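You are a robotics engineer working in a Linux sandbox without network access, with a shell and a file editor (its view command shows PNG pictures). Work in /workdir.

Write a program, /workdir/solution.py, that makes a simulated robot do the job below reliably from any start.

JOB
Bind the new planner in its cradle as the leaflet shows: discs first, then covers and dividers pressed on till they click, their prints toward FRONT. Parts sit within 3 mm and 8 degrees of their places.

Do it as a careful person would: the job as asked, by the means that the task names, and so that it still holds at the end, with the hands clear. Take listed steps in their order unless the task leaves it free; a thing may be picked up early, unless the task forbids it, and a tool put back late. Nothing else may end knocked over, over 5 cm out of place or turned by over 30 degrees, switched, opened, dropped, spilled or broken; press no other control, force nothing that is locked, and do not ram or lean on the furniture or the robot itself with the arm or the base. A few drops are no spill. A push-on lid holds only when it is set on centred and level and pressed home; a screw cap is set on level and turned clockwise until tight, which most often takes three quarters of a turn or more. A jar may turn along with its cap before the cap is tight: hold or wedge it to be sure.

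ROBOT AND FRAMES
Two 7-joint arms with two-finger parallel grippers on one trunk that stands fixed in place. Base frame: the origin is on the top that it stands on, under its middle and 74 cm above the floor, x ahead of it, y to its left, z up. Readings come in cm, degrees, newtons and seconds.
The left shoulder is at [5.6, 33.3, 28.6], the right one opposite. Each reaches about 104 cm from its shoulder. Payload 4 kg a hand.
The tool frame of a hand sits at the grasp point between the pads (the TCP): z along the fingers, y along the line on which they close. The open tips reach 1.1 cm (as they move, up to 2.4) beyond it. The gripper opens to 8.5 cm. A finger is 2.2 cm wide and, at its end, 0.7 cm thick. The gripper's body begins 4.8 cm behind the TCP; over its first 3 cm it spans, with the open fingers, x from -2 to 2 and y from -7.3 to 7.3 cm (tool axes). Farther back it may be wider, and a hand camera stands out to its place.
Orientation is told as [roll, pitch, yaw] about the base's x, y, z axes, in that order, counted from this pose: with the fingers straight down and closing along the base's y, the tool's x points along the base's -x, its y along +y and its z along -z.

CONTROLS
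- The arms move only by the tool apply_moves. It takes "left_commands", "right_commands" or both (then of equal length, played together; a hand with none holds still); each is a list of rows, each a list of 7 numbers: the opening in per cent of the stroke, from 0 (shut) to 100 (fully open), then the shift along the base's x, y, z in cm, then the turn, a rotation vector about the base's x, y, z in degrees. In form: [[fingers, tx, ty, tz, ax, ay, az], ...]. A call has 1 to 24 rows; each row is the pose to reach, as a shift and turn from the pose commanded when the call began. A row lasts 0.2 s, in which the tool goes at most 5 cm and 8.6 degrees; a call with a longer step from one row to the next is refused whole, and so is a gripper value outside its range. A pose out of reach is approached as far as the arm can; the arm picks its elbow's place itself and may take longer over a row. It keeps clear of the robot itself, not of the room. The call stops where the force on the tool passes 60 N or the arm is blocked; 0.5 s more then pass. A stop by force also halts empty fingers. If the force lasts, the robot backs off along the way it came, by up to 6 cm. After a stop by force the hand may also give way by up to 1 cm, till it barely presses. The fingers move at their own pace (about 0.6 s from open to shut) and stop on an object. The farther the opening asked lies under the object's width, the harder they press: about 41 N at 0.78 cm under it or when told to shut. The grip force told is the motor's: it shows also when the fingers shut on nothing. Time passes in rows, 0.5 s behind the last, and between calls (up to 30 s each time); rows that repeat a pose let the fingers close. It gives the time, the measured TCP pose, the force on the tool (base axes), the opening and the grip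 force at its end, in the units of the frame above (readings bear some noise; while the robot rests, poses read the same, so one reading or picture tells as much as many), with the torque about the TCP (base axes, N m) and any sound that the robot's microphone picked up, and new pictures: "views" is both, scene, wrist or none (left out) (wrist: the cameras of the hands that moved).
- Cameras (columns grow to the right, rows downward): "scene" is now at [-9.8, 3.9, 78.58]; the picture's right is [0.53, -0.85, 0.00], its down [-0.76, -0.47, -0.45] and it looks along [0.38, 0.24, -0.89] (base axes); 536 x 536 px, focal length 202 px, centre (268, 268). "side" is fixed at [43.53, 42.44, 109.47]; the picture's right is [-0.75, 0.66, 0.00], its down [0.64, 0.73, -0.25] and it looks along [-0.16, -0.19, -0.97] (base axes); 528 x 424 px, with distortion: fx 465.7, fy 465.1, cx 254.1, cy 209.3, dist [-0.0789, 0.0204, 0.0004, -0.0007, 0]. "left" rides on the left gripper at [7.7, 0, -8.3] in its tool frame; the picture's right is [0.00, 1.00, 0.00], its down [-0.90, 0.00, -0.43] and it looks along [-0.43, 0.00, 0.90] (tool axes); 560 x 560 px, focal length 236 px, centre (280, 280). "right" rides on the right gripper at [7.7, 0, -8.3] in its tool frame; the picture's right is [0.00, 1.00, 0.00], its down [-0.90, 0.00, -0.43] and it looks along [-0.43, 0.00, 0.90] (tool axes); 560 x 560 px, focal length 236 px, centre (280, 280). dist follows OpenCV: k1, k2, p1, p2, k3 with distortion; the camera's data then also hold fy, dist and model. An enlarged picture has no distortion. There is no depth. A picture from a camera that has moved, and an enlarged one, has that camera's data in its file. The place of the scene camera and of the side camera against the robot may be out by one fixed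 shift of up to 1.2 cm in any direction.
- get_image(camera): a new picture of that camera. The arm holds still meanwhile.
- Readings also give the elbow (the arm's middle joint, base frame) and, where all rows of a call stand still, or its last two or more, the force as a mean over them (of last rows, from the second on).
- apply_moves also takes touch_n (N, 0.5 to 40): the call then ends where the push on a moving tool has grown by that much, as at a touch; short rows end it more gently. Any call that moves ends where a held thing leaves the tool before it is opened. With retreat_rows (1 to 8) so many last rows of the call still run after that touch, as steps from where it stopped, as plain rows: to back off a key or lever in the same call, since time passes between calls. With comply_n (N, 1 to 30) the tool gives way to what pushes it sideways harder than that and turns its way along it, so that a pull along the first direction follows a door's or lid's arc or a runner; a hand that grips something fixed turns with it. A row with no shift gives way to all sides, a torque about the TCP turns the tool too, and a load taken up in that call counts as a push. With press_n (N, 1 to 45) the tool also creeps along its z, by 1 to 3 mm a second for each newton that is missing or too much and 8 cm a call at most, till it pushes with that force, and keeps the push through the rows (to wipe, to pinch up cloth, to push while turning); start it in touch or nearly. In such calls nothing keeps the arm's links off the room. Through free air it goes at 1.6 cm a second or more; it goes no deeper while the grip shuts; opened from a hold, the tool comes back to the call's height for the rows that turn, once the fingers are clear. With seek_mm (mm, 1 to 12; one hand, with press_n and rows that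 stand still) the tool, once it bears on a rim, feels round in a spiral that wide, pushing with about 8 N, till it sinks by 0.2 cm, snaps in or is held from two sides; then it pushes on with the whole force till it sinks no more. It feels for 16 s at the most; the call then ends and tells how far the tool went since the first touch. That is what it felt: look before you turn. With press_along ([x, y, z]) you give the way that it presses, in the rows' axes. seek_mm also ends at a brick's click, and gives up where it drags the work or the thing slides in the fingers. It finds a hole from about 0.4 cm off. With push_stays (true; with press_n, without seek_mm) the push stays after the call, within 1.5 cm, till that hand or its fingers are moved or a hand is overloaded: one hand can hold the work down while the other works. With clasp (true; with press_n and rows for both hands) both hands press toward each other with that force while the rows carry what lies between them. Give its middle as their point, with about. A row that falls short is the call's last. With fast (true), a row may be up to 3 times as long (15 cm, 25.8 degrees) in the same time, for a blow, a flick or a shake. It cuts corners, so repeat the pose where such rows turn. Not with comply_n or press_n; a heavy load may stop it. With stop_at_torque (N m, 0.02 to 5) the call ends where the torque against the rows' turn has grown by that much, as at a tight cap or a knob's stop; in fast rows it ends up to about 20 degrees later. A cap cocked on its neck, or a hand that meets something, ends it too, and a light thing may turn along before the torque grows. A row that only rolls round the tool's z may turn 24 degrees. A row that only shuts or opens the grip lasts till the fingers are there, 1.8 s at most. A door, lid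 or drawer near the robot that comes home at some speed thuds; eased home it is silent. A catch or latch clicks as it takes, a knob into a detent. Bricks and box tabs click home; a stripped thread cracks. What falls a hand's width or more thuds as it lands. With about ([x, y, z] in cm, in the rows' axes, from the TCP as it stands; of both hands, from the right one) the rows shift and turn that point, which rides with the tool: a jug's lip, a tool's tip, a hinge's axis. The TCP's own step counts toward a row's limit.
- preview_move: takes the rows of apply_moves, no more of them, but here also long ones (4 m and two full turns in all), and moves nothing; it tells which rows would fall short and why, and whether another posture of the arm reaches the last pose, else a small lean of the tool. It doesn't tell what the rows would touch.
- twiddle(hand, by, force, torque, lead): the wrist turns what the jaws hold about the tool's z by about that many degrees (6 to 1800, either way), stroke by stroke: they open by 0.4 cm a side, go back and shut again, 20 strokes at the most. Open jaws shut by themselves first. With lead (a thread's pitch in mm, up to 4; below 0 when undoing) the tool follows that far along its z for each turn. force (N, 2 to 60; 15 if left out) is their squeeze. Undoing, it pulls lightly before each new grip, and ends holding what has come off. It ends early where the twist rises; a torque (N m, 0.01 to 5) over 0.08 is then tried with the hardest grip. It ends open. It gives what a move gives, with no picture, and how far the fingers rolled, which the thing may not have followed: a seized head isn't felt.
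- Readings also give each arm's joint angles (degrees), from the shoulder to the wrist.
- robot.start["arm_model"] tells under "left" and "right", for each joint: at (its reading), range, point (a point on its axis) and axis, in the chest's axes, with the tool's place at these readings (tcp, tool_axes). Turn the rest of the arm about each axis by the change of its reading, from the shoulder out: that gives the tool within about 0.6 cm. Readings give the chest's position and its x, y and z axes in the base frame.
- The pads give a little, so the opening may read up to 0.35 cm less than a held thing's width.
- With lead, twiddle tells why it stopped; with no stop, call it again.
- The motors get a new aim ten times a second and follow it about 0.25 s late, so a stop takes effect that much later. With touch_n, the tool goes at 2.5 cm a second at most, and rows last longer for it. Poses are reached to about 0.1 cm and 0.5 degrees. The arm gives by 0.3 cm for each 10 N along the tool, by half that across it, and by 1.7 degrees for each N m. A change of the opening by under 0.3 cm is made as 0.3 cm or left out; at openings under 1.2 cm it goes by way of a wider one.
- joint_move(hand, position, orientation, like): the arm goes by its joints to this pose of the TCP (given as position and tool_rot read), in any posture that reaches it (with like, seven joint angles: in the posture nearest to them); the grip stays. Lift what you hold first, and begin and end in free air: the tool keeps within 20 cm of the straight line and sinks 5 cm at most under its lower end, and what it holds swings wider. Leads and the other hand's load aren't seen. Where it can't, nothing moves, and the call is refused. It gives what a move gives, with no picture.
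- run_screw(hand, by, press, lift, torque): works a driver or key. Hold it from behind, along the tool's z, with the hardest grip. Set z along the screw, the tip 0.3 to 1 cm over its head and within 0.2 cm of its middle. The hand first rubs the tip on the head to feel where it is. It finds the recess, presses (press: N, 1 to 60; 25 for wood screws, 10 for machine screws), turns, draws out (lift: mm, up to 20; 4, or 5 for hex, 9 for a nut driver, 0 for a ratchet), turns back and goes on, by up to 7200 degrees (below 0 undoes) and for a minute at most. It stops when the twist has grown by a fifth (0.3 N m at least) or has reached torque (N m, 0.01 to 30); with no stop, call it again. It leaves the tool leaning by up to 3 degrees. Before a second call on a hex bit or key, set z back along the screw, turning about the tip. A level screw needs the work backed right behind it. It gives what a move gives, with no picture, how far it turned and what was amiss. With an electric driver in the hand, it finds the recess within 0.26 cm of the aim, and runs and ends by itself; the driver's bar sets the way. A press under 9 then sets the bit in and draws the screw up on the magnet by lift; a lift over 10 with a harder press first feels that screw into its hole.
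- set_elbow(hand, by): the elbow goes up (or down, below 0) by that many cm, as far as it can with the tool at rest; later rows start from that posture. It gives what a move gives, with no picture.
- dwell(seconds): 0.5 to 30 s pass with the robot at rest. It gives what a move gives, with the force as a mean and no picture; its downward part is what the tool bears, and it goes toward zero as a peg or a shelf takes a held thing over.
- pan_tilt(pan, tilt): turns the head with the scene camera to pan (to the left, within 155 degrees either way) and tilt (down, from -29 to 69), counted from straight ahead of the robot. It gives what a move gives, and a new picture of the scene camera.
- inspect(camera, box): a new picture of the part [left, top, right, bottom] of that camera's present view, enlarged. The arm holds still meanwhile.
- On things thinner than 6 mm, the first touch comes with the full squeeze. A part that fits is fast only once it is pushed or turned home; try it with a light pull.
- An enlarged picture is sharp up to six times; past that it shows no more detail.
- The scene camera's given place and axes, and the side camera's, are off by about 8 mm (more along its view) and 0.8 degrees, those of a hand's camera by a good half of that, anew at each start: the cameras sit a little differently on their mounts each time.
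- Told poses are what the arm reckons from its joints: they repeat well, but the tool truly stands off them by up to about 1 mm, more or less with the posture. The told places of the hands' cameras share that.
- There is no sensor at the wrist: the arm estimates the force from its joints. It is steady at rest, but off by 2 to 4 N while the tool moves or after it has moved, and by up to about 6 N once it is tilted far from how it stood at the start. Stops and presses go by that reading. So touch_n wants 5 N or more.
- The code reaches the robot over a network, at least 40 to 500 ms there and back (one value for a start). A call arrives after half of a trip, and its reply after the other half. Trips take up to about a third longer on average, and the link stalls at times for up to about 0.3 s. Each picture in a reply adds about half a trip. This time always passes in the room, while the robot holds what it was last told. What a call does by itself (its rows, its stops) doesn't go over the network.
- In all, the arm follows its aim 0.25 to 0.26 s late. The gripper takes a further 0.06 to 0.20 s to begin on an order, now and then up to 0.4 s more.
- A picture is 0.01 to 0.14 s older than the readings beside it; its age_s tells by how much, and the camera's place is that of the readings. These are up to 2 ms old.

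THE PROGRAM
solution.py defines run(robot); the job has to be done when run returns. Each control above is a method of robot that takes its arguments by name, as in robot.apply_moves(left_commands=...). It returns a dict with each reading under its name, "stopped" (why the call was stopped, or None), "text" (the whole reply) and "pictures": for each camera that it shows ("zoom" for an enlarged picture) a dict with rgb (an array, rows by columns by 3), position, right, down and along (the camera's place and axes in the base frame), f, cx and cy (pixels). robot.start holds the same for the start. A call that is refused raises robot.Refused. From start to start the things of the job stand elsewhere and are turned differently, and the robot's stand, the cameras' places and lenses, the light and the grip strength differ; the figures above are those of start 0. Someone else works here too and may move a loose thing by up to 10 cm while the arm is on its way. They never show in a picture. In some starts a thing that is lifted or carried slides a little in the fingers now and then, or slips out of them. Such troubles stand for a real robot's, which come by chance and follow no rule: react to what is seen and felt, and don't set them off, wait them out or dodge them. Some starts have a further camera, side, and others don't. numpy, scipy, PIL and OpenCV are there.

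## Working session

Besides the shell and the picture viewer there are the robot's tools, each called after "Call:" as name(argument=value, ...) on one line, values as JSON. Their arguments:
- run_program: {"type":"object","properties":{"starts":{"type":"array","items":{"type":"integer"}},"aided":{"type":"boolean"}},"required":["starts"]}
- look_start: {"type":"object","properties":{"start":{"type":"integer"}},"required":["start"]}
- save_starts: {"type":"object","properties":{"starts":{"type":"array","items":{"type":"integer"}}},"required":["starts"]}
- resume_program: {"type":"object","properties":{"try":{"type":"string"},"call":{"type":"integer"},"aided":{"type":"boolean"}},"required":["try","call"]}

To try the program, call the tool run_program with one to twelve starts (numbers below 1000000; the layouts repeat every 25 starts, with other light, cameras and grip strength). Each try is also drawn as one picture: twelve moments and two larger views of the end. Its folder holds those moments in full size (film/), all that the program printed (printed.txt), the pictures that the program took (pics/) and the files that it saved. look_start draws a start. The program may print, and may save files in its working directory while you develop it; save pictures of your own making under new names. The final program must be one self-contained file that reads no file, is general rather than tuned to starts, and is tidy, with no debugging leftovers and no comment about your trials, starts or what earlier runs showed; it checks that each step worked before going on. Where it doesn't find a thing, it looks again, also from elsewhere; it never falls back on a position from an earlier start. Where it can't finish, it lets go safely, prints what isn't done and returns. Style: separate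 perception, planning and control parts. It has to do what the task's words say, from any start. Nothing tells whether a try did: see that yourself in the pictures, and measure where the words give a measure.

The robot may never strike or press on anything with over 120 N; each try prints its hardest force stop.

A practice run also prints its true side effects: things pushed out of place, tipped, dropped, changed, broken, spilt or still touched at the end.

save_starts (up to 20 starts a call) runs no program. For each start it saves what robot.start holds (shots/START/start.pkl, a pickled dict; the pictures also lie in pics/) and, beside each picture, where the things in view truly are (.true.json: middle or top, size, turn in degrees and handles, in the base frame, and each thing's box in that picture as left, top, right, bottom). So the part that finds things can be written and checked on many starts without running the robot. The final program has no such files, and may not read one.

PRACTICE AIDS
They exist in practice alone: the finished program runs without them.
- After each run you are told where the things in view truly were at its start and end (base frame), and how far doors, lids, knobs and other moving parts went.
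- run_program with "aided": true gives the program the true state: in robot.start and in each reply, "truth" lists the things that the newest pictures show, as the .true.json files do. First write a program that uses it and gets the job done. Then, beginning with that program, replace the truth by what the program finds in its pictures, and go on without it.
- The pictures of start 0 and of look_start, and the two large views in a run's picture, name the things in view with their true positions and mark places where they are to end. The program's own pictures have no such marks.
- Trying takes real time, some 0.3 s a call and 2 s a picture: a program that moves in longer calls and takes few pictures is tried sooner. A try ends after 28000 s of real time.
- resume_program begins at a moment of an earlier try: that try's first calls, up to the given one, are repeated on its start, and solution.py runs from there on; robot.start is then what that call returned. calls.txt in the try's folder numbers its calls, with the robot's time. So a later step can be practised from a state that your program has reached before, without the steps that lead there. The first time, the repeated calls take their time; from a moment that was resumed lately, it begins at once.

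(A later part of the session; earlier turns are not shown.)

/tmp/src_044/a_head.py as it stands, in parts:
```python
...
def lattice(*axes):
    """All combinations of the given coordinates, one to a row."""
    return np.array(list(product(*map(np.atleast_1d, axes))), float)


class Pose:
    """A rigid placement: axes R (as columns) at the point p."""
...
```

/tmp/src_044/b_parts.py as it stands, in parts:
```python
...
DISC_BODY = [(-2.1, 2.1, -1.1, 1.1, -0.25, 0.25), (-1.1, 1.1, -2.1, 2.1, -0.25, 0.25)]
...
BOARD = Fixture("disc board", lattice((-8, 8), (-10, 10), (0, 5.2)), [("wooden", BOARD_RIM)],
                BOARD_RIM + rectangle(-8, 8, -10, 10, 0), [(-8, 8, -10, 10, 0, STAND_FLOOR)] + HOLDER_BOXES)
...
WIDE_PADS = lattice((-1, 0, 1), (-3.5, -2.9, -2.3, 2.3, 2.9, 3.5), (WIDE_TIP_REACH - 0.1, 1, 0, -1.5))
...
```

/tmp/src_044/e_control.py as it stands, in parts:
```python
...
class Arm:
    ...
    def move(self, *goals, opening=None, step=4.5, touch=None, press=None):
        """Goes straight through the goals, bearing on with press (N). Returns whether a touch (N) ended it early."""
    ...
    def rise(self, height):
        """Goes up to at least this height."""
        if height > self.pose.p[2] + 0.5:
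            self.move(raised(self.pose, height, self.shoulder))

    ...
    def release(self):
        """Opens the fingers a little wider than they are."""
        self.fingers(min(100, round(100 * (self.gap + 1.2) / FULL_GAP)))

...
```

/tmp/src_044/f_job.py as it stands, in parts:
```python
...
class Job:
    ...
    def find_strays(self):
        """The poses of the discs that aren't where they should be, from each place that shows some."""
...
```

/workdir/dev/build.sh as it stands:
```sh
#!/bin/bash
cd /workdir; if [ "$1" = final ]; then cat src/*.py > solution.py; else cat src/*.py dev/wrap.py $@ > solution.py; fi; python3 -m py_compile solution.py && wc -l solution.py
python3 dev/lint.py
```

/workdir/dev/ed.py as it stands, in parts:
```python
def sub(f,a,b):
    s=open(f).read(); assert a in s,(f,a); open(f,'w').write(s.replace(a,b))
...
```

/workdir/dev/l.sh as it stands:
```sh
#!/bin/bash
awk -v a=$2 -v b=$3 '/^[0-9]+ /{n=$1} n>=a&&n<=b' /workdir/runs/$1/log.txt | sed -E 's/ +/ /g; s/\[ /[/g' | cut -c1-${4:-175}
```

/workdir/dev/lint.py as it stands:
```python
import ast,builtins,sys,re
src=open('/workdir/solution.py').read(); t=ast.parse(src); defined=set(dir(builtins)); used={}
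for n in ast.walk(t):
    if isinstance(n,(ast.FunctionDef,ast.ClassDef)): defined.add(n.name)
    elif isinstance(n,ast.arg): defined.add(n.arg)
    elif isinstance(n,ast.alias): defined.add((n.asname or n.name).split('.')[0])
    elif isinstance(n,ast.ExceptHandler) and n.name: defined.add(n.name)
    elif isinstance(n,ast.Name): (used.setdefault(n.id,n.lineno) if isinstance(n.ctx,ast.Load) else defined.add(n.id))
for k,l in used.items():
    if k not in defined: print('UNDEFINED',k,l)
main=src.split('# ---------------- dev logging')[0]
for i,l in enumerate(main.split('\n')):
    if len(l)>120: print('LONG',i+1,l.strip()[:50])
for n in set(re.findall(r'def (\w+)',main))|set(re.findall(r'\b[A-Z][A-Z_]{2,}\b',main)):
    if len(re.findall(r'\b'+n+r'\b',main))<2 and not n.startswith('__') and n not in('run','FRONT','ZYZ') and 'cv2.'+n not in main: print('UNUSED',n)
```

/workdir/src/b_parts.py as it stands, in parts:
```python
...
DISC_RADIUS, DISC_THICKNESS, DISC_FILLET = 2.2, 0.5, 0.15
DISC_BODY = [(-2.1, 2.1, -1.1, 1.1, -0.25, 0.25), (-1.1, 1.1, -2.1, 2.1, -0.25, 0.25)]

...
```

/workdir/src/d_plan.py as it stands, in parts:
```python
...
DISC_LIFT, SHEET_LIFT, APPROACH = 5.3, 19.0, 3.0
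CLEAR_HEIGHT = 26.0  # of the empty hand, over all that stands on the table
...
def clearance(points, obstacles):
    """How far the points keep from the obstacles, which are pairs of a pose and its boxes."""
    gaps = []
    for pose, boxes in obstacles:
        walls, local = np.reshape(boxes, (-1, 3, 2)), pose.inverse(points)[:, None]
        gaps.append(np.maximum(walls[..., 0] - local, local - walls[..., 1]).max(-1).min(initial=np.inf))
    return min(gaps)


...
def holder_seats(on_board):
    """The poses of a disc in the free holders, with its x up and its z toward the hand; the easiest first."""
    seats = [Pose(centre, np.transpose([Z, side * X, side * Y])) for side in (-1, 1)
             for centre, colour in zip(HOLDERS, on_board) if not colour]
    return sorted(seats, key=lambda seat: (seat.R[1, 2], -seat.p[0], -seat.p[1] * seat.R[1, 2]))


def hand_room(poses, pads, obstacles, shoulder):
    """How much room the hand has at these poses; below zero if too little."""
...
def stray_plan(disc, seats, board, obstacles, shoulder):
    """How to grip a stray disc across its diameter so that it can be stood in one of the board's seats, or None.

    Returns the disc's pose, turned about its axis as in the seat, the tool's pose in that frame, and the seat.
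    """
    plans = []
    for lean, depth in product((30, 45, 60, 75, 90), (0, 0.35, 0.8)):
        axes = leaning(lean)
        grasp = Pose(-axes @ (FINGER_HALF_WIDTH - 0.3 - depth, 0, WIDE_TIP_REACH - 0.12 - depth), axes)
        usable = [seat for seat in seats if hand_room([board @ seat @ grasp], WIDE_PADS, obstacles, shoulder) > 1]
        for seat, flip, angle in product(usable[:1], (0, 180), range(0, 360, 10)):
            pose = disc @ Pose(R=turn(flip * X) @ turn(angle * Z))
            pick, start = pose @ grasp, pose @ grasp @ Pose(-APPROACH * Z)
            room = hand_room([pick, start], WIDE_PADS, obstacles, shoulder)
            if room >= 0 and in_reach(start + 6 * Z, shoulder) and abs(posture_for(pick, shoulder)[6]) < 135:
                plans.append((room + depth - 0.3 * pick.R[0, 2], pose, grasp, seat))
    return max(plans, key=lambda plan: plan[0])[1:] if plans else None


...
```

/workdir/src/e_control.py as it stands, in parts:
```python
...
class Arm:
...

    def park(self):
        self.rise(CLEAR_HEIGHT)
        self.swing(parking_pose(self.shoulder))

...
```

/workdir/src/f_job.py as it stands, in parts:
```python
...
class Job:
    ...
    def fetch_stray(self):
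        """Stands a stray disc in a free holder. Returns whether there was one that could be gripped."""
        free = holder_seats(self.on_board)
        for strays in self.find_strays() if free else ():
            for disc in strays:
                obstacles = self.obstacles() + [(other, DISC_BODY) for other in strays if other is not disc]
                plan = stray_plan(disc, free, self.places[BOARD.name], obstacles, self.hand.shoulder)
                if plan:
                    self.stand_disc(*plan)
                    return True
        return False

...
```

```bash
cd /workdir; cat src/e_control.py src/f_job.py | tail -n +421
```

```text
        for attempt in range(6):
            try:
                self.make_room()
                grasp = attempt and self.retrieve_sheet(sheet) or self.take_sheet(sheet)
                self.insert_sheet(sheet, grasp)
                self.last_pose = self.cradle
            except Mishap as mishap:
                self.start_over(isinstance(mishap, Moved) and self.hand.holds)
            if self.stands_in_grooves(sheet):
                return
        raise Trouble(f"the {sheet.name} couldn't be brought into its grooves")

    def start_over(self, cradle_moved):
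        self.make_room()
        self.let_go()
        self.last_pose = self.hand.pose @ self.last_grasp.inverse
        if cradle_moved and self.bound:
            self.measure(CRADLE)
        elif cradle_moved:
            self.watcher.park()
            self.set_discs()
        self.hand.rise(CLEAR_HEIGHT)

    def make_room(self):
        self.watcher.move(waiting_pose(self.cradle, self.watcher.shoulder))

    def take_sheet(self, sheet):
        """Brings a sheet from its berth to the front of the cradle. Returns the grasp."""
        hand, rack = self.hand, self.measure_rack()
        berth = Pose((self.berths[sheet], 0, STAND_FLOOR))
        places = [rack @ berth, groove_pose(self.cradle, sheet, RELEASE_HEIGHT)]
        grasp = self.last_grasp = roomiest(top_grasps(sheet, ROLLS), places, hand.shoulder)
        hand.move(rack @ berth @ grasp + 4 * Z, opening=40)
        pick = self.check(RACK) @ berth @ grasp
        self.take([pick], SHEET_LIFT, SHEET_THICKNESS)
        hand.move(*[pose @ grasp for pose in sheet_route(pick @ grasp.inverse, self.cradle)])
        return grasp

    def watch_sheet(self, sheet, expected):
        """The pose of a sheet over the cradle, from each place where the free hand sees it and its print."""
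        lookout = watching_pose(self.cradle, self.watcher.shoulder)
        for shift in ((0, 0, 0), (3, 0, 2), (0, 0, -3)):
            if not self.watcher.pose.is_near(lookout + shift, 0.5, 2):
                self.watcher.move(lookout + shift)
            view = self.watcher.look(np.vstack([self.cradle(CRADLE.corners), expected(sheet_outline(sheet))[:, 0]]))
            if register(view, CRADLE, self.cradle):
                self.watcher.mount = view.told.inverse @ view.pose
                view.rgb /= measure_white(view, self.cradle)
                pose = fit_sheet(view, sheet, expected, self.cradle)
                if pose and name_sheet(view, pose) is sheet:
                    yield pose

    def stands_in_grooves(self, sheet):
        seat = groove_pose(self.cradle, sheet, sheet.seat)
        return any(pose.is_near(seat, 0.7, 2.5) for pose in self.watch_sheet(sheet, seat))

    def measure_grasp(self, sheet, grasp):
        self.hand.check_hold(SHEET_THICKNESS)
        for pose in self.watch_sheet(sheet, self.hand.pose @ grasp.inverse):
            return pose.inverse @ self.hand.pose
        raise Mishap(f"the {sheet.name} isn't seen in the fingers with its print toward FRONT")

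    def insert_sheet(self, sheet, grasp):
        hand = self.hand
        if hand.move(self.cradle @ Pose((FRONT_GAP, 0, HOVER_HEIGHT)) @ grasp, step=0.5, touch=10):
            raise Blocked("something is under the sheet")
        hand.move(groove_pose(self.check(CRADLE), sheet, HOVER_HEIGHT) @ grasp, step=1.5)
        corners = lattice(0, (-sheet.half_length, sheet.half_length), 0)
        self.link.sounds.clear()
        for offset in (0, 0.08, -0.08, 0, 0.16, -0.16):
            groove = groove_pose(self.check(CRADLE), sheet, 0) @ Pose(offset * X)
            grasp = self.measure_grasp(sheet, grasp)
            hand.move(*[groove @ grasp + height * Z for height in (POST_TOP + 0.8, RELEASE_HEIGHT)], step=0.35, touch=6)
            grasp = self.measure_grasp(sheet, grasp)
            heights = (hand.pose @ grasp.inverse)(corners)[:, 2]
            if heights.max() < POST_TOP - 0.6 and np.ptp(heights) < 0.5:
                hand.release()
                hand.move(hand.pose + 2 * Z, hand.pose + (2, 0, 2.5))
                return
            hand.move(hand.pose + (HOVER_HEIGHT - heights.min()) * Z, step=1.5)
        raise Mishap(f"the {sheet.name} doesn't go into its grooves")

    def press_sheet(self, sheet):
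        hand = self.hand
        seat = groove_pose(self.cradle, sheet, sheet.seat)
        for y, force in zip(press_spots(sheet), (20, 30, 40, 40, 40)):
            press = sheet_press(sheet, y, seat, hand.shoulder)
            hand.fingers(0)
            hand.go(press + 1.5 * Z)
            hand.move(press + (-0.5 - 0.05 * force) * Z, step=0.3, touch=force)
            hand.move(press + 1.5 * Z)
            if self.link.heard_click() and self.stands_in_grooves(sheet):
                hand.move(press + (4, 0, 8))
                return
        raise Trouble(f"the {sheet.name} didn't click home")

    # ---- Sheets that have slipped out of the fingers

    def find_sheet(self, sheet):
        """The pose of a loose sheet, or None."""
        self.hand.fingers(100)
        cradle, rack = self.cradle.p, self.places[RACK.name].p
        for point, from_behind in ((cradle + rack) / 2, False), (rack, False), (cradle, False), (rack, True):
            rough = spot_sheet(self.look_round(point, from_behind), sheet, self.cradle)
            corners = rough(lattice((-1, 1), (-11, 11), (-2, 15)))
            views = self.look_round(corners.mean(0), from_behind, corners)
            pose = len(views) > 1 and fit_loose_sheet(views, sheet, rough, self.last_pose)
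            if pose:
                return pose
        return None

    def retrieve_sheet(self, sheet):
        """Brings a loose sheet to the front of the cradle. Returns the grasp, or None if the sheet isn't seen.

        Where its top can't be gripped, it is first laid flat and slid till its top juts over the table's edge.
        """
        hand, groove = self.hand, groove_pose(self.cradle, sheet, RELEASE_HEIGHT)
        fitting = [grasp for grasp in top_grasps(sheet, ROLLS[::2]) if elbow_room(groove @ grasp, hand.shoulder) > 1]
        self.watcher.park()
        for _ in range(15):
            pose = self.find_sheet(sheet)
            if not pose:
                return None
            obstacles = self.obstacles(sheet)
            plan = pinch_plan(sheet, pose, fitting, obstacles, hand.shoulder, self.tried)
            if plan:
                self.lift_sheet(sheet, *plan)
                self.check_cradle(plan[0])
                return plan[0]
            choices = slides(sheet, pose, self.cradle.p[1], self.table_edge)
            route = sliding_route(sheet, pose, choices, obstacles, hand.shoulder, self.tried)
            if route:
                self.slide_sheet(route)
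                self.last_pose = route[-1] @ route[0].inverse @ pose
                continue
            plan = pinch_plan(sheet, pose, rim_grasps(sheet), obstacles, hand.shoulder, self.tried)
            if not plan:
                break
            self.lift_sheet(sheet, *plan)
            self.let_go()
        raise Trouble(f"the {sheet.name} lies where the fingers can't take it")

    def check_cradle(self, grasp):
        """Brings the held sheet before the cradle, and looks whether its fall has shifted that or the discs."""
        hand, front = self.hand, self.cradle @ Pose((9, 0, HOVER_HEIGHT + 2)) @ grasp
        hand.swing(raised(front, SWING_HEIGHT, hand.shoulder))
        hand.move(front)
        view = hand.look(self.cradle(CRADLE.corners))
        cradle = fit_fixture(view, CRADLE, self.cradle)
        if not cradle or not self.bound and tuple(read_discs(view, cradle, SLOTS)) != DISC_COLOURS:
            raise Moved("the cradle or its discs have been knocked")
        self.places[CRADLE.name] = cradle

    def lift_sheet(self, sheet, grasp, way):
        hand, self.last_grasp = self.hand, grasp
        self.tried.append(way)
        hand.fingers(28)
        hand.go(way[0])
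        self.take(way[1:], SHEET_LIFT, SHEET_THICKNESS, slack=2)
        self.way_back = laying_route(sheet, grasp, hand.pose, self.cradle, hand.shoulder)
        hand.move(*lifting_route(hand.pose, hand.shoulder), step=2)

    def slide_sheet(self, route):
        hand = self.hand
        self.tried.append(route)
        hand.go(route[0] + 1.5 * Z)
        if hand.move(route[0] + -1.0 * Z, step=0.2, touch=6):
            hand.move(*[pose + (hand.pose.p - route[0].p) * Z for pose in route[1:]], step=0.5, press=9)
        hand.move(hand.pose + 5 * Z, step=1.5)


def run(robot):
    job = Job(robot)
    try:
        job.do()
    except (Trouble, Mishap, robot.Refused) as reason:
        print(f"Stopped, since {reason}. Not done: {', '.join(job.undone())}.")
    job.finish()
```

```bash
cd /workdir; dev/r.sh 048_start20; grep -n "go into" runs/048_start20/log.txt | head; cat dev/ed.py
```

```text
== 048_start20 
54 DROP at : 
84 DROP at : 
114 DROP at : 155:disc[27.4, -59.6, 2.5, 0.98] 159:disc[27.0, -55.3, 1.9, 0.92] 163:disc[26.5, -64.3, 2.0, 0.92] [191 !!Mishap the disc doesn't go into the holder] 216:disc[26.4, -64.3, 2.2, 1.0] 220:disc[27.5, -59.6, 2.5, 0.98] 224:disc[27.0, -55.3, 1.9, 0.92] [251 !!Mishap the disc doesn't go into the holder] 276:disc[26.5, -64.3, 2.1, 1.0] 280:disc[27.5, -59.5, 2.1, 1.0] 284:disc[27.0, -55.3, 1.9, 0.92] [312 !!Mishap the disc doesn't go into the holder] 337:disc[27.6, -59.7, 2.2, 1.0] 341:disc[26.5, -64.3, 2.2, 1.0] 345:disc[26.8, -55.3, 1.9, 0.92] 391:disc[27.6, -59.6, 2.2, 1.0] 395:disc[26.8, -55.2, 1.9, 0.92] 443:disc[26.9, -55.1, 1.9, 0.92] END 742.0
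271:  !! Mishap the disc doesn't go into the holder ['set_discs', 'fetch_stray', 'stand_disc']
352:  !! Mishap the disc doesn't go into the holder ['set_discs', 'fetch_stray', 'stand_disc']
434:  !! Mishap the disc doesn't go into the holder ['set_discs', 'fetch_stray', 'stand_disc']
def sub(f,a,b):
    s=open(f).read(); assert a in s,(f,a); open(f,'w').write(s.replace(a,b))
def between(f,a,b,new):
    s=open(f).read(); i=s.index(a); j=s.index(b,i) if b else len(s); open(f,'w').write(s[:i]+new+s[j:])
A,B,C,D,E,F=['/workdir/src/'+n+'.py' for n in('a_head','b_parts','c_percep','d_plan','e_control','f_job')]; W='/workdir/dev/wrap.py'
```

```bash
cd /workdir; dev/l.sh 048_start20 164 192 150 | grep -v inspect | head -50; ls runs/048_start20/pics | sed -n 1,200p | tr '\n' ' ' | cut -c1-1500
```

```text
164 stand_disc r 244.5 [32.5, -59.6, 18.57] [0.2, -19.9, 179.8] F [1.7, 0.0, 1.1] gap 5.48 q [-26 28 14 97 7 71 36]
165 stand_disc r 245.7 [32.51, -59.6, 26.06] [0.3, -19.8, 179.8] F [-0.4, -0.3, 1.9] gap 5.48 q [-26 23 14 90 7 83 38]
166 stand_disc J r 249.2 [28.02, -58.34, 26.05] [-3.3, -19.5, -108.4] F [-0.8, 0.1, 1.8] gap 5.48 q [-28 5 3 114 22 62 92]
167 stand_disc r 251.0 [27.95, -58.25, 6.4] [-3.4, -19.5, -108.4] F [0.3, -0.4, 0.1] gap 5.48 q [-23 30 11 131 39 23 67]
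168 take r 253.0 [27.53, -59.17, 3.57] [-3.4, -19.5, -108.4] F [0.0, -0.2, 0.9] gap 5.48 q [-22 35 15 132 43 16 64]
169 take r 254.9 [27.55, -59.19, 3.6] [-3.3, -19.5, -108.4] F [0.1, -0.1, 1.1] gap 4.36 q [-22 35 15 132 43 16 64]
170 stand_disc r 260.4 [25.72, -66.76, 6.57] [-7.1, 55.1, -107.5] F [0.9, -0.9, 0.8] gap 4.36 q [-86 69 -24 68 -4 96 144]
171 stand_disc r 261.2 [25.7, -66.73, 6.61] [0.3, 60.4, -96.6] F [1.2, 0.2, -0.2] gap 4.36 q [-86 73 -26 62 -3 102 149]
 * refit <[22.69 -58.51 0. ] [0. 0. -6.83]> 0.98 ('disc board', 28, array([-0.02, 0.05, -0.07, -0. , -0. , 0.12]))
 * fit_held_disc <[25.88 -65.68 5.95] [63.99 -73.68 63.15]> 0.85 <[-0.09 0.01 -0.06] [-1.06 -0.57 -0. ]>
174 stand_disc r 263.8 [25.83, -66.76, 5.2] [-0.6, 59.4, -96.4] F [1.5, -0.3, 1.7] gap 4.36 q [-85 74 -26 62 -2 101 149] STOP row 8 (right hand): the 
175 stand_disc r 264.8 [25.66, -66.74, 6.66] [-0.6, 59.4, -96.5] F [0.8, -0.1, -1.0] gap 4.36 q [-86 72 -26 62 -2 102 149]
 * refit <[22.67 -58.51 0. ] [0. 0. -6.83]> 0.98 ('disc board', 30, array([-0.02, -0. , -0.09, 0. , 0. , 0.01]))
 * fit_held_disc <[25.79 -65.72 5.99] [64.17 -72.23 63.95]> 0.81 <[0. 0. 0.] [-0.04 -0.04 0. ]>
178 stand_disc r 267.6 [25.76, -66.8, 5.19] [0.4, 59.4, -95.5] F [1.0, 0.1, 1.1] gap 4.36 q [-86 74 -26 62 -2 101 149] STOP row 9 (right hand): the fo
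179 stand_disc r 268.6 [25.77, -66.85, 6.66] [-0.3, 59.5, -95.7] F [1.3, 0.1, -0.8] gap 4.36 q [-85 73 -26 62 -2 102 149]
 * refit <[22.7 -58.5 0. ] [0. 0. -6.79]> 0.99 ('disc board', 30, array([0.03, 0.02, -0.08, 0. , 0. , 0.04]))
 * fit_held_disc <[25.93 -65.8 6.05] [64.65 -72.26 64.37]> 0.8 <[0.01 0.01 0. ] [-0.05 -0.05 -0. ]>
182 stand_disc r 271.3 [25.75, -66.56, 5.17] [-0.2, 59.6, -96.1] F [0.8, -0.4, 2.2] gap 4.36 q [-86 74 -26 62 -2 101 149] STOP row 8 (right hand): the
183 stand_disc r 272.3 [25.8, -66.61, 6.62] [0.4, 59.2, -95.5] F [0.4, -0.1, 0.8] gap 4.36 q [-86 72 -27 63 -2 101 149]
 * refit <[22.68 -58.48 0. ] [0. 0. -6.75]> 0.98 ('disc board', 29, array([-0.02, 0.02, -0.09, 0. , 0. , 0.04]))
 * fit_held_disc <[25.96 -65.57 5.97] [63.83 -72.46 64.38]> 0.8 <[-0.01 -0. 0.01] [-0.05 -0.01 -0. ]>
186 stand_disc r 275.0 [25.7, -66.98, 5.18] [-0.2, 59.6, -95.5] F [0.4, -0.3, 2.4] gap 4.36 q [-85 74 -26 61 -1 102 149] STOP row 9 (right hand): the 
187 stand_disc r 276.1 [25.73, -66.82, 6.65] [-0.4, 58.9, -96.2] F [1.1, -1.1, 1.1] gap 4.36 q [-86 72 -26 62 -2 101 148]
 * refit <[22.69 -58.48 0. ] [0. 0. -6.79]> 0.98 ('disc board', 30, array([0. , -0. , -0.1 , 0. , 0. , -0.04]))
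 * fit_held_disc <[25.89 -65.77 5.95] [63.79 -71.95 64.24]> 0.79 <[-0.05 0. -0.02] [0.04 0.1 -0. ]>
190 stand_disc r 278.9 [25.78, -66.58, 5.18] [-0.2, 59.7, -95.6] F [1.4, -0.2, 1.7] gap 4.36 q [-85 74 -26 62 -1 101 149] STOP row 9 (right hand): the
191 stand_disc r 279.9 [25.8, -66.38, 6.67] [-0.3, 59.7, -96.2] F [0.5, -0.6, 0.7] gap 4.36 q [-86 72 -27 63 -2 101 148]
 !! Mishap the disc doesn't go into the holder ['set_discs', 'fetch_stray', 'stand_disc']
192 let_go r 281.7 [25.75, -66.41, 26.05] [0.0, 29.9, -95.8] F [0.7, -0.1, 1.3] gap 4.36 q [-87 36 -31 77 0 95 142]
000_left.json 000_left.png 000_right.json 000_right.png 000_scene.json 000_scene.png 000_side.json 000_side.png 001_left.json 001_left.png 002_right.json 002_right.png 007_left.json 007_left.png 008_right.json 008_right.png 012_zoom.json 012_zoom.png 015_zoom.json 015_zoom.png 018_zoom.json 018_zoom.png 019_zoom.json 019_zoom.png 023_right.json 023_right.png 025_right.json 025_right.png 028_right.json 028_right.png 030_right.json 030_right.png 034_zoom.json 034_zoom.png 038_right.json 038_right.png 042_zoom.json 042_zoom.png 044_zoom.json 044_zoom.png 050_zoom.json 050_zoom.png 058_zoom.json 058_zoom.png 062_zoom.json 062_zoom.png 064_zoom.json 064_zoom.png 075_zoom.json 075_zoom.png 079_zoom.json 079_zoom.png 081_zoom.json 081_zoom.png 086_zoom.json 086_zoom.png 095_zoom.json 095_zoom.png 098_zoom.json 098_zoom.png 101_zoom.json 101_zoom.png 111_zoom.json 111_zoom.png 115_zoom.json 115_zoom.png 117_zoom.json 117_zoom.png 122_zoom.json 122_zoom.png 130_zoom.json 130_zoom.png 133_zoom.json 133_zoom.png 136_zoom.json 136_zoom.png 146_zoom.json 146_zoom.png 149_zoom.json 149_zoom.png 152_zoom.json 152_zoom.png 156_zoom.json 156_zoom.png 164_zoom.json 164_zoom.png 167_zoom.json 167_zoom.png 172_right.json 172_right.png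 175_zoom.json 175_zoom.png 180_right.json 180_right.png 183_zoom.json 183_zoom.png 185_zoom.json 185_zoom.png 187_zoom.json 187_zoom.png 189_zoom.json 189_zoom.png 192_zoom.json 192_zoom.png 194_zoom.json 194_zoom.png 204_zoom.json 204_zoom.png 205_zoom.json 205_zo
```

```bash
cd /workdir; python3 - <<'P'
exec(open('dev/ed.py').read())
sub(F,'''        free = holder_seats(self.on_board)
        for strays in self.find_strays() if free else ():
            for disc in strays:
                obstacles = self.obstacles() + [(other, DISC_BODY) for other in strays if other is not disc]
                plan = stray_plan(disc, free, self.places[BOARD.name], obstacles, self.hand.shoulder)
''','''        board, seats = self.places[BOARD.name], holder_seats(self.on_board)
        for strays in self.find_strays() if seats else ():
            for disc in strays:
                others = [(other, DISC_BODY) for other in strays if other is not disc]
                free = [seat for seat in seats if clearance((board @ seat)(DISC_FACE), others) > 0.3]
                plan = stray_plan(disc, free, board, self.obstacles() + others, self.hand.shoulder)
''')
sub(D,"    return min(gaps)\n","    return min(gaps, default=np.inf)\n")
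sub(B,"DISC_BODY = ","DISC_FACE = lattice(np.linspace(-1.8, 1.8, 7), np.linspace(-1.8, 1.8, 7), 0)\nDISC_BODY = ")
sub(F,'''                hand.release()
                hand.move(hand.pose + 5 * Z, step=1.5)
                return
''','''                hand.release()
                hand.back_off()
                return
''')
sub(F,'''        hand.release()
        hand.move(hand.pose @ Pose(-APPROACH * Z), step=1.5)
        hand.rise(CLEAR_HEIGHT)
''','''        hand.release()
        hand.back_off()
''')
sub(E,'''    def park(self):''','''    def back_off(self):
        """Draws the fingers back as far as the arm can, and lifts the hand clear."""
        with suppress(Trouble):
            self.move(self.pose @ Pose(-APPROACH * Z), step=1.5)
        self.rise(CLEAR_HEIGHT)

    def park(self):''')
sub(D,'''        usable = [seat for seat in seats if hand_room([board @ seat @ grasp], WIDE_PADS, obstacles, shoulder) > 1]
''','''        usable = [seat for seat in seats
                  if hand_room([board @ seat @ grasp + z * Z for z in (4, 0)], WIDE_PADS, obstacles, shoulder) > 1]
''')
P
tail -30 dev/x3.py; dev/build.sh dev/x3.py
```

```text
# practice only: lets discs go on their way, to make strays
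import zlib
_sd=Job.set_disc; _DR={'n':0}
def _drop(s,board,holder,slot):
    _DR['n']+=1
    if _DR['n'] not in DROPS: return _sd(s,board,holder,slot)
    rng=np.random.default_rng(zlib.crc32(str(s.link.robot.start['left_position']+s.link.robot.start['right_position']).encode())+_DR['n']+SEED)
    hand=s.hand; grasp,release=disc_plan(slot)
    hand.move(board@Pose(HOLDERS[holder])@grasp+4*Z,opening=22)
    disc=s.check(BOARD)@Pose(HOLDERS[holder]); s.take([disc@grasp],DISC_LIFT,DISC_THICKNESS)
    goals=[p@grasp for p in disc_route(disc,s.cradle,slot)]+[s.cradle@release@grasp+3*Z]
    way=list(interpolate(hand.pose,goals,4.5)); k=int(rng.integers(*KS)); st=hand.pose
    rows=[[0 if i<k else 20,*(p.p-st.p).tolist(),*turn_vector(p.R@st.R.T).tolist()] for i,p in enumerate(way[:k+2])]
    hand.drive('apply_moves',**{hand.side+'_commands':rows}); hand.opening=20
    raise Mishap(f'TEST DROP at {way[k].p}')
Job.set_disc=_drop
Job.bind_sheets=lambda s:None
DROPS=(2,4,6); SEED=0; KS=(2,7)
1711 solution.py
```

```bash
cd /workdir; python3 - <<'P'
exec(open('dev/ed.py').read())
sub(D,'''        usable = [seat for seat in seats
                  if hand_room([board @ seat @ grasp + z * Z for z in (4, 0)], WIDE_PADS, obstacles, shoulder) > 1]
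''','''        usable = [seat for seat in seats if hand_room([board @ seat @ grasp], WIDE_PADS, obstacles, shoulder) > 1]
''')
P
dev/build.sh dev/x3.py
```

```text
1710 solution.py
```

Call:
run_program(starts=[0,20], aided=true)

```text
start 0: the program ran to its end; ended at 552 s after 329 calls; force stops 0; side effects: pl disc0 on the floor; picture: runs/049_start0/film.png
truly, at the start (base frame, cm): binding cradle middle [18.0, 23.0, 3.6], turned 90.0 degrees; gold binding disc middle [25.3, -1.1, 3.0], turned -178.0 degrees; red binding disc middle [25.8, -14.6, 3.0], turned -178.0 degrees; gold binding disc middle [17.4, -3.6, 3.0], turned -178.0 degrees; red binding disc middle [17.5, -8.1, 3.0], turned -178.0 degrees; gold binding disc middle [25.6, -10.1, 3.0], turned -178.0 degrees; red binding disc middle [25.4, -5.6, 3.0], turned -178.0 degrees; gold binding disc middle [17.7, -12.6, 3.0], turned -178.0 degrees; plain cover middle [25.3, 52.7, 7.2], turned 73.0 degrees; december divider middle [17.3, 55.1, 7.4], turned 73.0 degrees; november divider middle [29.0, 51.6, 7.3], turned 73.0 degrees; october divider middle [12.9, 56.4, 7.4], turned 73.0 degrees; floral cover middle [21.3, 53.9, 7.2], turned 73.0 degrees; disc board middle [21.4, -8.0, 1.0], turned 92.0 degrees; cover rack middle [21.1, 54.0, 1.7], turned 73.0 degrees
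truly, at the end (base frame, cm): binding cradle middle [18.0, 23.0, 3.6], turned 90.0 degrees; gold binding disc middle [78.0, 31.9, -73.7], turned -125.0 degrees; red binding disc middle [18.1, 28.0, 3.4], turned 180.0 degrees; gold binding disc middle [17.9, 15.4, 3.4], turned 0.0 degrees; red binding disc middle [18.0, 23.0, 3.4], turned -180.0 degrees; gold binding disc middle [18.0, 20.5, 3.4], turned 0.0 degrees; red binding disc middle [18.2, 17.9, 3.4], turned -180.0 degrees; gold binding disc middle [18.0, 30.6, 3.4], turned 0.0 degrees; plain cover middle [25.3, 52.7, 7.2], turned 73.0 degrees; december divider middle [17.3, 55.1, 7.4], turned 73.0 degrees; november divider middle [29.0, 51.6, 7.3], turned 73.0 degrees; october divider middle [12.9, 56.4, 7.4], turned 73.0 degrees; floral cover middle [21.3, 53.9, 7.2], turned 73.0 degrees
Stopped, since a disc is missing. Not done: gold disc 5, plain cover, December divider, November divider, October divider, floral cover.

start 20: the program ran to its end; ended at 506 s after 315 calls; force stops 0; side effects: none; picture: runs/049_start20/film.png
truly, at the start (base frame, cm): binding cradle middle [18.0, -27.0, 3.6], turned 90.0 degrees; gold binding disc middle [27.6, -52.2, 3.0], turned 173.0 degrees; red binding disc middle [25.9, -65.7, 3.0], turned 173.0 degrees; gold binding disc middle [19.3, -53.5, 3.0], turned 173.0 degrees; red binding disc middle [18.8, -58.0, 3.0], turned 173.0 degrees; gold binding disc middle [26.5, -61.2, 3.0], turned 173.0 degrees; red binding disc middle [27.0, -56.7, 3.0], turned 173.0 degrees; gold binding disc middle [18.3, -62.5, 3.0], turned 173.0 degrees; plain cover middle [27.3, 3.1, 7.2], turned 95.0 degrees; december divider middle [19.0, 2.4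, 7.4], turned 95.0 degrees; november divider middle [31.2, 3.5, 7.3], turned 95.0 degrees; october divider middle [14.4, 2.1, 7.4], turned 95.0 degrees; floral cover middle [23.1, 2.8, 7.2], turned 95.0 degrees; disc board middle [22.7, -58.5, 1.0], turned 83.0 degrees; cover rack middle [23.0, 2.8, 1.7], turned 95.0 degrees
truly, at the end (base frame, cm): binding cradle middle [18.0, -27.0, 3.6], turned 90.0 degrees; gold binding disc middle [17.8, -34.6, 3.4], turned 0.0 degrees; red binding disc middle [17.8, -21.9, 3.4], turned 0.0 degrees; gold binding disc middle [17.9, -24.4, 3.4], turned 0.0 degrees; red binding disc middle [18.0, -27.0, 3.4], turned -180.0 degrees; gold binding disc middle [17.8, -19.3, 3.4], turned 0.0 degrees; red binding disc middle [18.1, -32.1, 3.4], turned 0.0 degrees; gold binding disc middle [18.1, -29.6, 3.4], turned -180.0 degrees; plain cover middle [27.3, 3.1, 7.2], turned 95.0 degrees; december divider middle [19.0, 2.4, 7.4], turned 95.0 degrees; november divider middle [31.2, 3.5, 7.3], turned 95.0 degrees; october divider middle [14.4, 2.1, 7.4], turned 95.0 degrees; floral cover middle [23.1, 2.8, 7.2], turned 95.0 degrees
```

```bash
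cd /workdir; dev/r.sh 049; grep -n '!!' runs/049_start0/log.txt
```

```text
== 049_start0 [38 !!Mishap it slipped out of the fingers] 
52 DROP at : 
82 DROP at : 
112 DROP at : 169:disc[26.5, -8.1, 2.2, 1.0] 173:disc[17.6, -10.1, 2.2, 1.0] 221:disc[17.6, -10.1, 2.2, 1.0] 272:disc[25.6, 5.3, 0.3, 1.0] [278 !!Mishap it slipped out of the fingers] [325 !!Trouble a disc is missing] END 552.1
== 049_start20 
54 DROP at : 
84 DROP at : 
114 DROP at : [128 !!Mishap it slipped out of the fingers] 169:disc[22.1, -55.9, 1.7, 0.97] 173:disc[27.3, -60.0, 2.0, 0.92] 177:disc[22.6, -48.1, 0.9, 0.95] 225:disc[22.1, -55.8, 1.7, 0.97] 229:disc[22.6, -47.9, 0.9, 0.96] 277:disc[22.6, -47.8, 0.8, 0.96] END 505.6
53:  !! Mishap it slipped out of the fingers ['set_disc', 'move', 'drive']
74:  !! Mishap TEST DROP at [28.26  4.43  9.45] ['do', 'set_discs', '_drop']
118:  !! Mishap TEST DROP at [28.42 -9.02  9.45] ['do', 'set_discs', '_drop']
162:  !! Mishap TEST DROP at [18.89 -7.41  8.21] ['do', 'set_discs', '_drop']
389:  !! Mishap it slipped out of the fingers ['stand_disc', 'move', 'drive']
452:  !! Trouble a disc is missing ['run', 'do', 'set_discs']
```

```bash
cd /workdir; dev/l.sh 049_start0 35 47 190; echo; dev/l.sh 049_start0 272 281 190; echo; dev/l.sh 049_start20 125 130 190
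```

```text
35 inspect left check 
 * refit <[21.39 -8.04 0. ] [0. 0. 2.18]> 0.87 ('disc board', 44, array([-0.05, -0.03, -0.04, 0.01, 0. , 0.11]))
36 take l 79.1 [28.11, -0.95, 4.54] [0.1, -29.8, -178.0] F [-2.2, 0.1, 2.1] gap 1.89 q [26 52 -25 94 -3 58 -46]
37 take l 80.6 [28.09, -0.93, 4.53] [0.1, -29.8, -178.0] F [-2.0, 0.1, 2.2] gap 0.53 q [26 52 -25 94 -3 58 -46]
38 set_disc l 82.2 [28.01, -0.45, 8.1] [27.5, -26.9, 168.8] F [0.0, 1.1, -1.2] gap 0.0 q [5 49 -39 109 -11 42 -22] STOP row 5 (left hand): the held thing left the tool; 
 !! Mishap it slipped out of the fingers ['set_disc', 'move', 'drive']
39 release l 83.5 [28.03, -0.45, 8.1] [27.5, -27.0, 168.8] F [0.5, 1.2, -0.8] gap 1.2 q [5 49 -39 109 -11 42 -22]
40 back_off l 85.0 [29.57, 0.68, 10.55] [27.5, -26.9, 168.9] F [-1.2, 0.6, -0.9] gap 1.2 q [2 47 -40 107 -11 47 -22]
41 back_off l 86.7 [29.47, 0.73, 25.91] [27.5, -26.9, 168.8] F [0.9, -1.4, -0.2] gap 1.2 q [-1 31 -44 97 -17 69 -28]
42 measure l 88.9 [23.95, 23.03, 25.95] [0.4, -29.9, 180.0] F [-2.5, -3.5, -0.1] gap 1.2 q [-15 15 -38 110 -3 85 -24]
43 measure l 90.4 [23.97, 23.0, 12.99] [-0.2, -30.2, -179.8] F [-1.6, 0.2, 0.2] gap 1.2 q [-9 31 -35 121 5 61 -30]
44 inspect left measure 
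 * fit_fixture <[18.01 22.98 0. ] [0. 0. 0.04]> 0.86 
 * read_discs (None None None None None None None) 
45 measure l 92.5 [23.99, 23.0, 22.03] [-0.2, -30.0, -179.8] F [-1.2, 0.7, -1.9] gap 1.2 q [-13 19 -38 114 -1 78 -26]
46 measure l 94.6 [25.99, 0.16, 21.92] [-0.1, -15.2, -177.8] F [0.3, 0.5, 1.3] gap 1.2 q [22 28 -40 97 4 69 -63]
47 inspect left measure 
 * fit_fixture <[21.45 -7.99 0. ] [0. 0. 2.1]> 0.93 
 * read_discs (gold red gold red gold red gold) 
 * next_disc (0 0) 

272 inspect left find_strays 
 * fit_stray <[25.55 5.33 0.28] [4.67 -4.12 -91.68]> gold n [-0.1 -0. 1. ] share [0.74 0.75]
273 stand_disc l 460.4 [37.78, 11.26, 15.48] [0.3, -39.6, 179.6] F [-1.7, -2.2, -1.4] gap 5.47 q [17 47 -10 79 -9 90 -24]
274 stand_disc l 462.6 [26.47, 6.45, 15.43] [3.7, -25.7, -143.6] F [1.0, -0.8, -0.4] gap 5.47 q [22 21 -9 120 -29 49 -46]
275 stand_disc l 464.1 [26.4, 6.51, 5.05] [3.5, -25.4, -143.2] F [0.6, -1.5, 0.8] gap 5.47 q [20 37 -13 126 -36 30 -35]
276 take l 466.0 [25.46, 5.5, 2.45] [3.4, -25.3, -143.2] F [0.7, -0.3, 0.1] gap 5.47 q [20 41 -15 127 -39 24 -33]
277 take l 467.9 [25.62, 5.46, 2.65] [4.1, -25.3, -143.7] F [-0.2, 0.1, 5.0] gap 4.37 q [20 41 -16 127 -39 24 -32]
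278 stand_disc l 473.1 [25.23, -3.17, 6.06] [-0.1, 59.6, -87.9] F [-4.0, -1.4, -1.8] gap 3.13 q [84 77 33 52 -7 111 -149] STOP row 23 (left hand): the held thing left the tool;
 !! Mishap it slipped out of the fingers ['stand_disc', 'move', 'drive']
279 let_go l 475.0 [25.23, -3.12, 26.01] [0.0, 29.7, -87.8] F [-0.8, 1.0, -2.9] gap 0.0 q [88 40 37 72 -6 100 -145]
280 let_go J l 480.3 [25.56, 5.54, 26.02] [3.4, -25.5, -143.2] F [1.3, -2.8, -0.5] gap 0.0 q [32 10 1 111 -27 68 -57] heard: thud
281 let_go l 482.1 [25.5, 5.5, 9.67] [3.8, -25.5, -143.5] F [-0.3, -0.5, 0.7] gap 0.0 q [29 28 -3 125 -39 39 -36]

125 inspect right check 
 * refit <[22.68 -58.62 0. ] [0. 0. -7.31]> 0.95 ('disc board', 48, array([-0.01, 0. , -0.03, -0. , 0. , -0.06]))
126 take r 195.8 [27.15, -65.99, 5.49] [0.0, -30.3, 172.8] F [0.8, -0.6, 2.0] gap 1.88 q [-8 65 66 95 -33 71 74]
127 take r 197.2 [27.14, -65.95, 5.49] [0.0, -30.3, 172.8] F [0.7, -0.5, 2.1] gap 0.49 q [-8 65 66 96 -33 71 74]
128 set_disc r 199.7 [27.1, -49.22, 10.3] [43.1, -22.6, 157.4] F [-0.3, -0.2, 2.3] gap 0.0 q [47 76 85 123 -33 61 42] STOP row 10 (right hand): the held thing left the tool
 !! Mishap it slipped out of the fingers ['set_disc', 'move', 'drive']
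129 release r 200.9 [27.12, -49.22, 10.29] [43.1, -22.6, 157.5] F [0.0, 0.1, 2.4] gap 1.19 q [47 76 85 123 -33 61 42]
130 back_off r 202.2 [28.71, -47.66, 12.33] [43.1, -22.6, 157.5] F [0.3, -1.6, 1.9] gap 1.19 q [49 74 87 119 -30 66 40]
```

```bash
cd /workdir; dev/build.sh
```

```text
1692 solution.py
```

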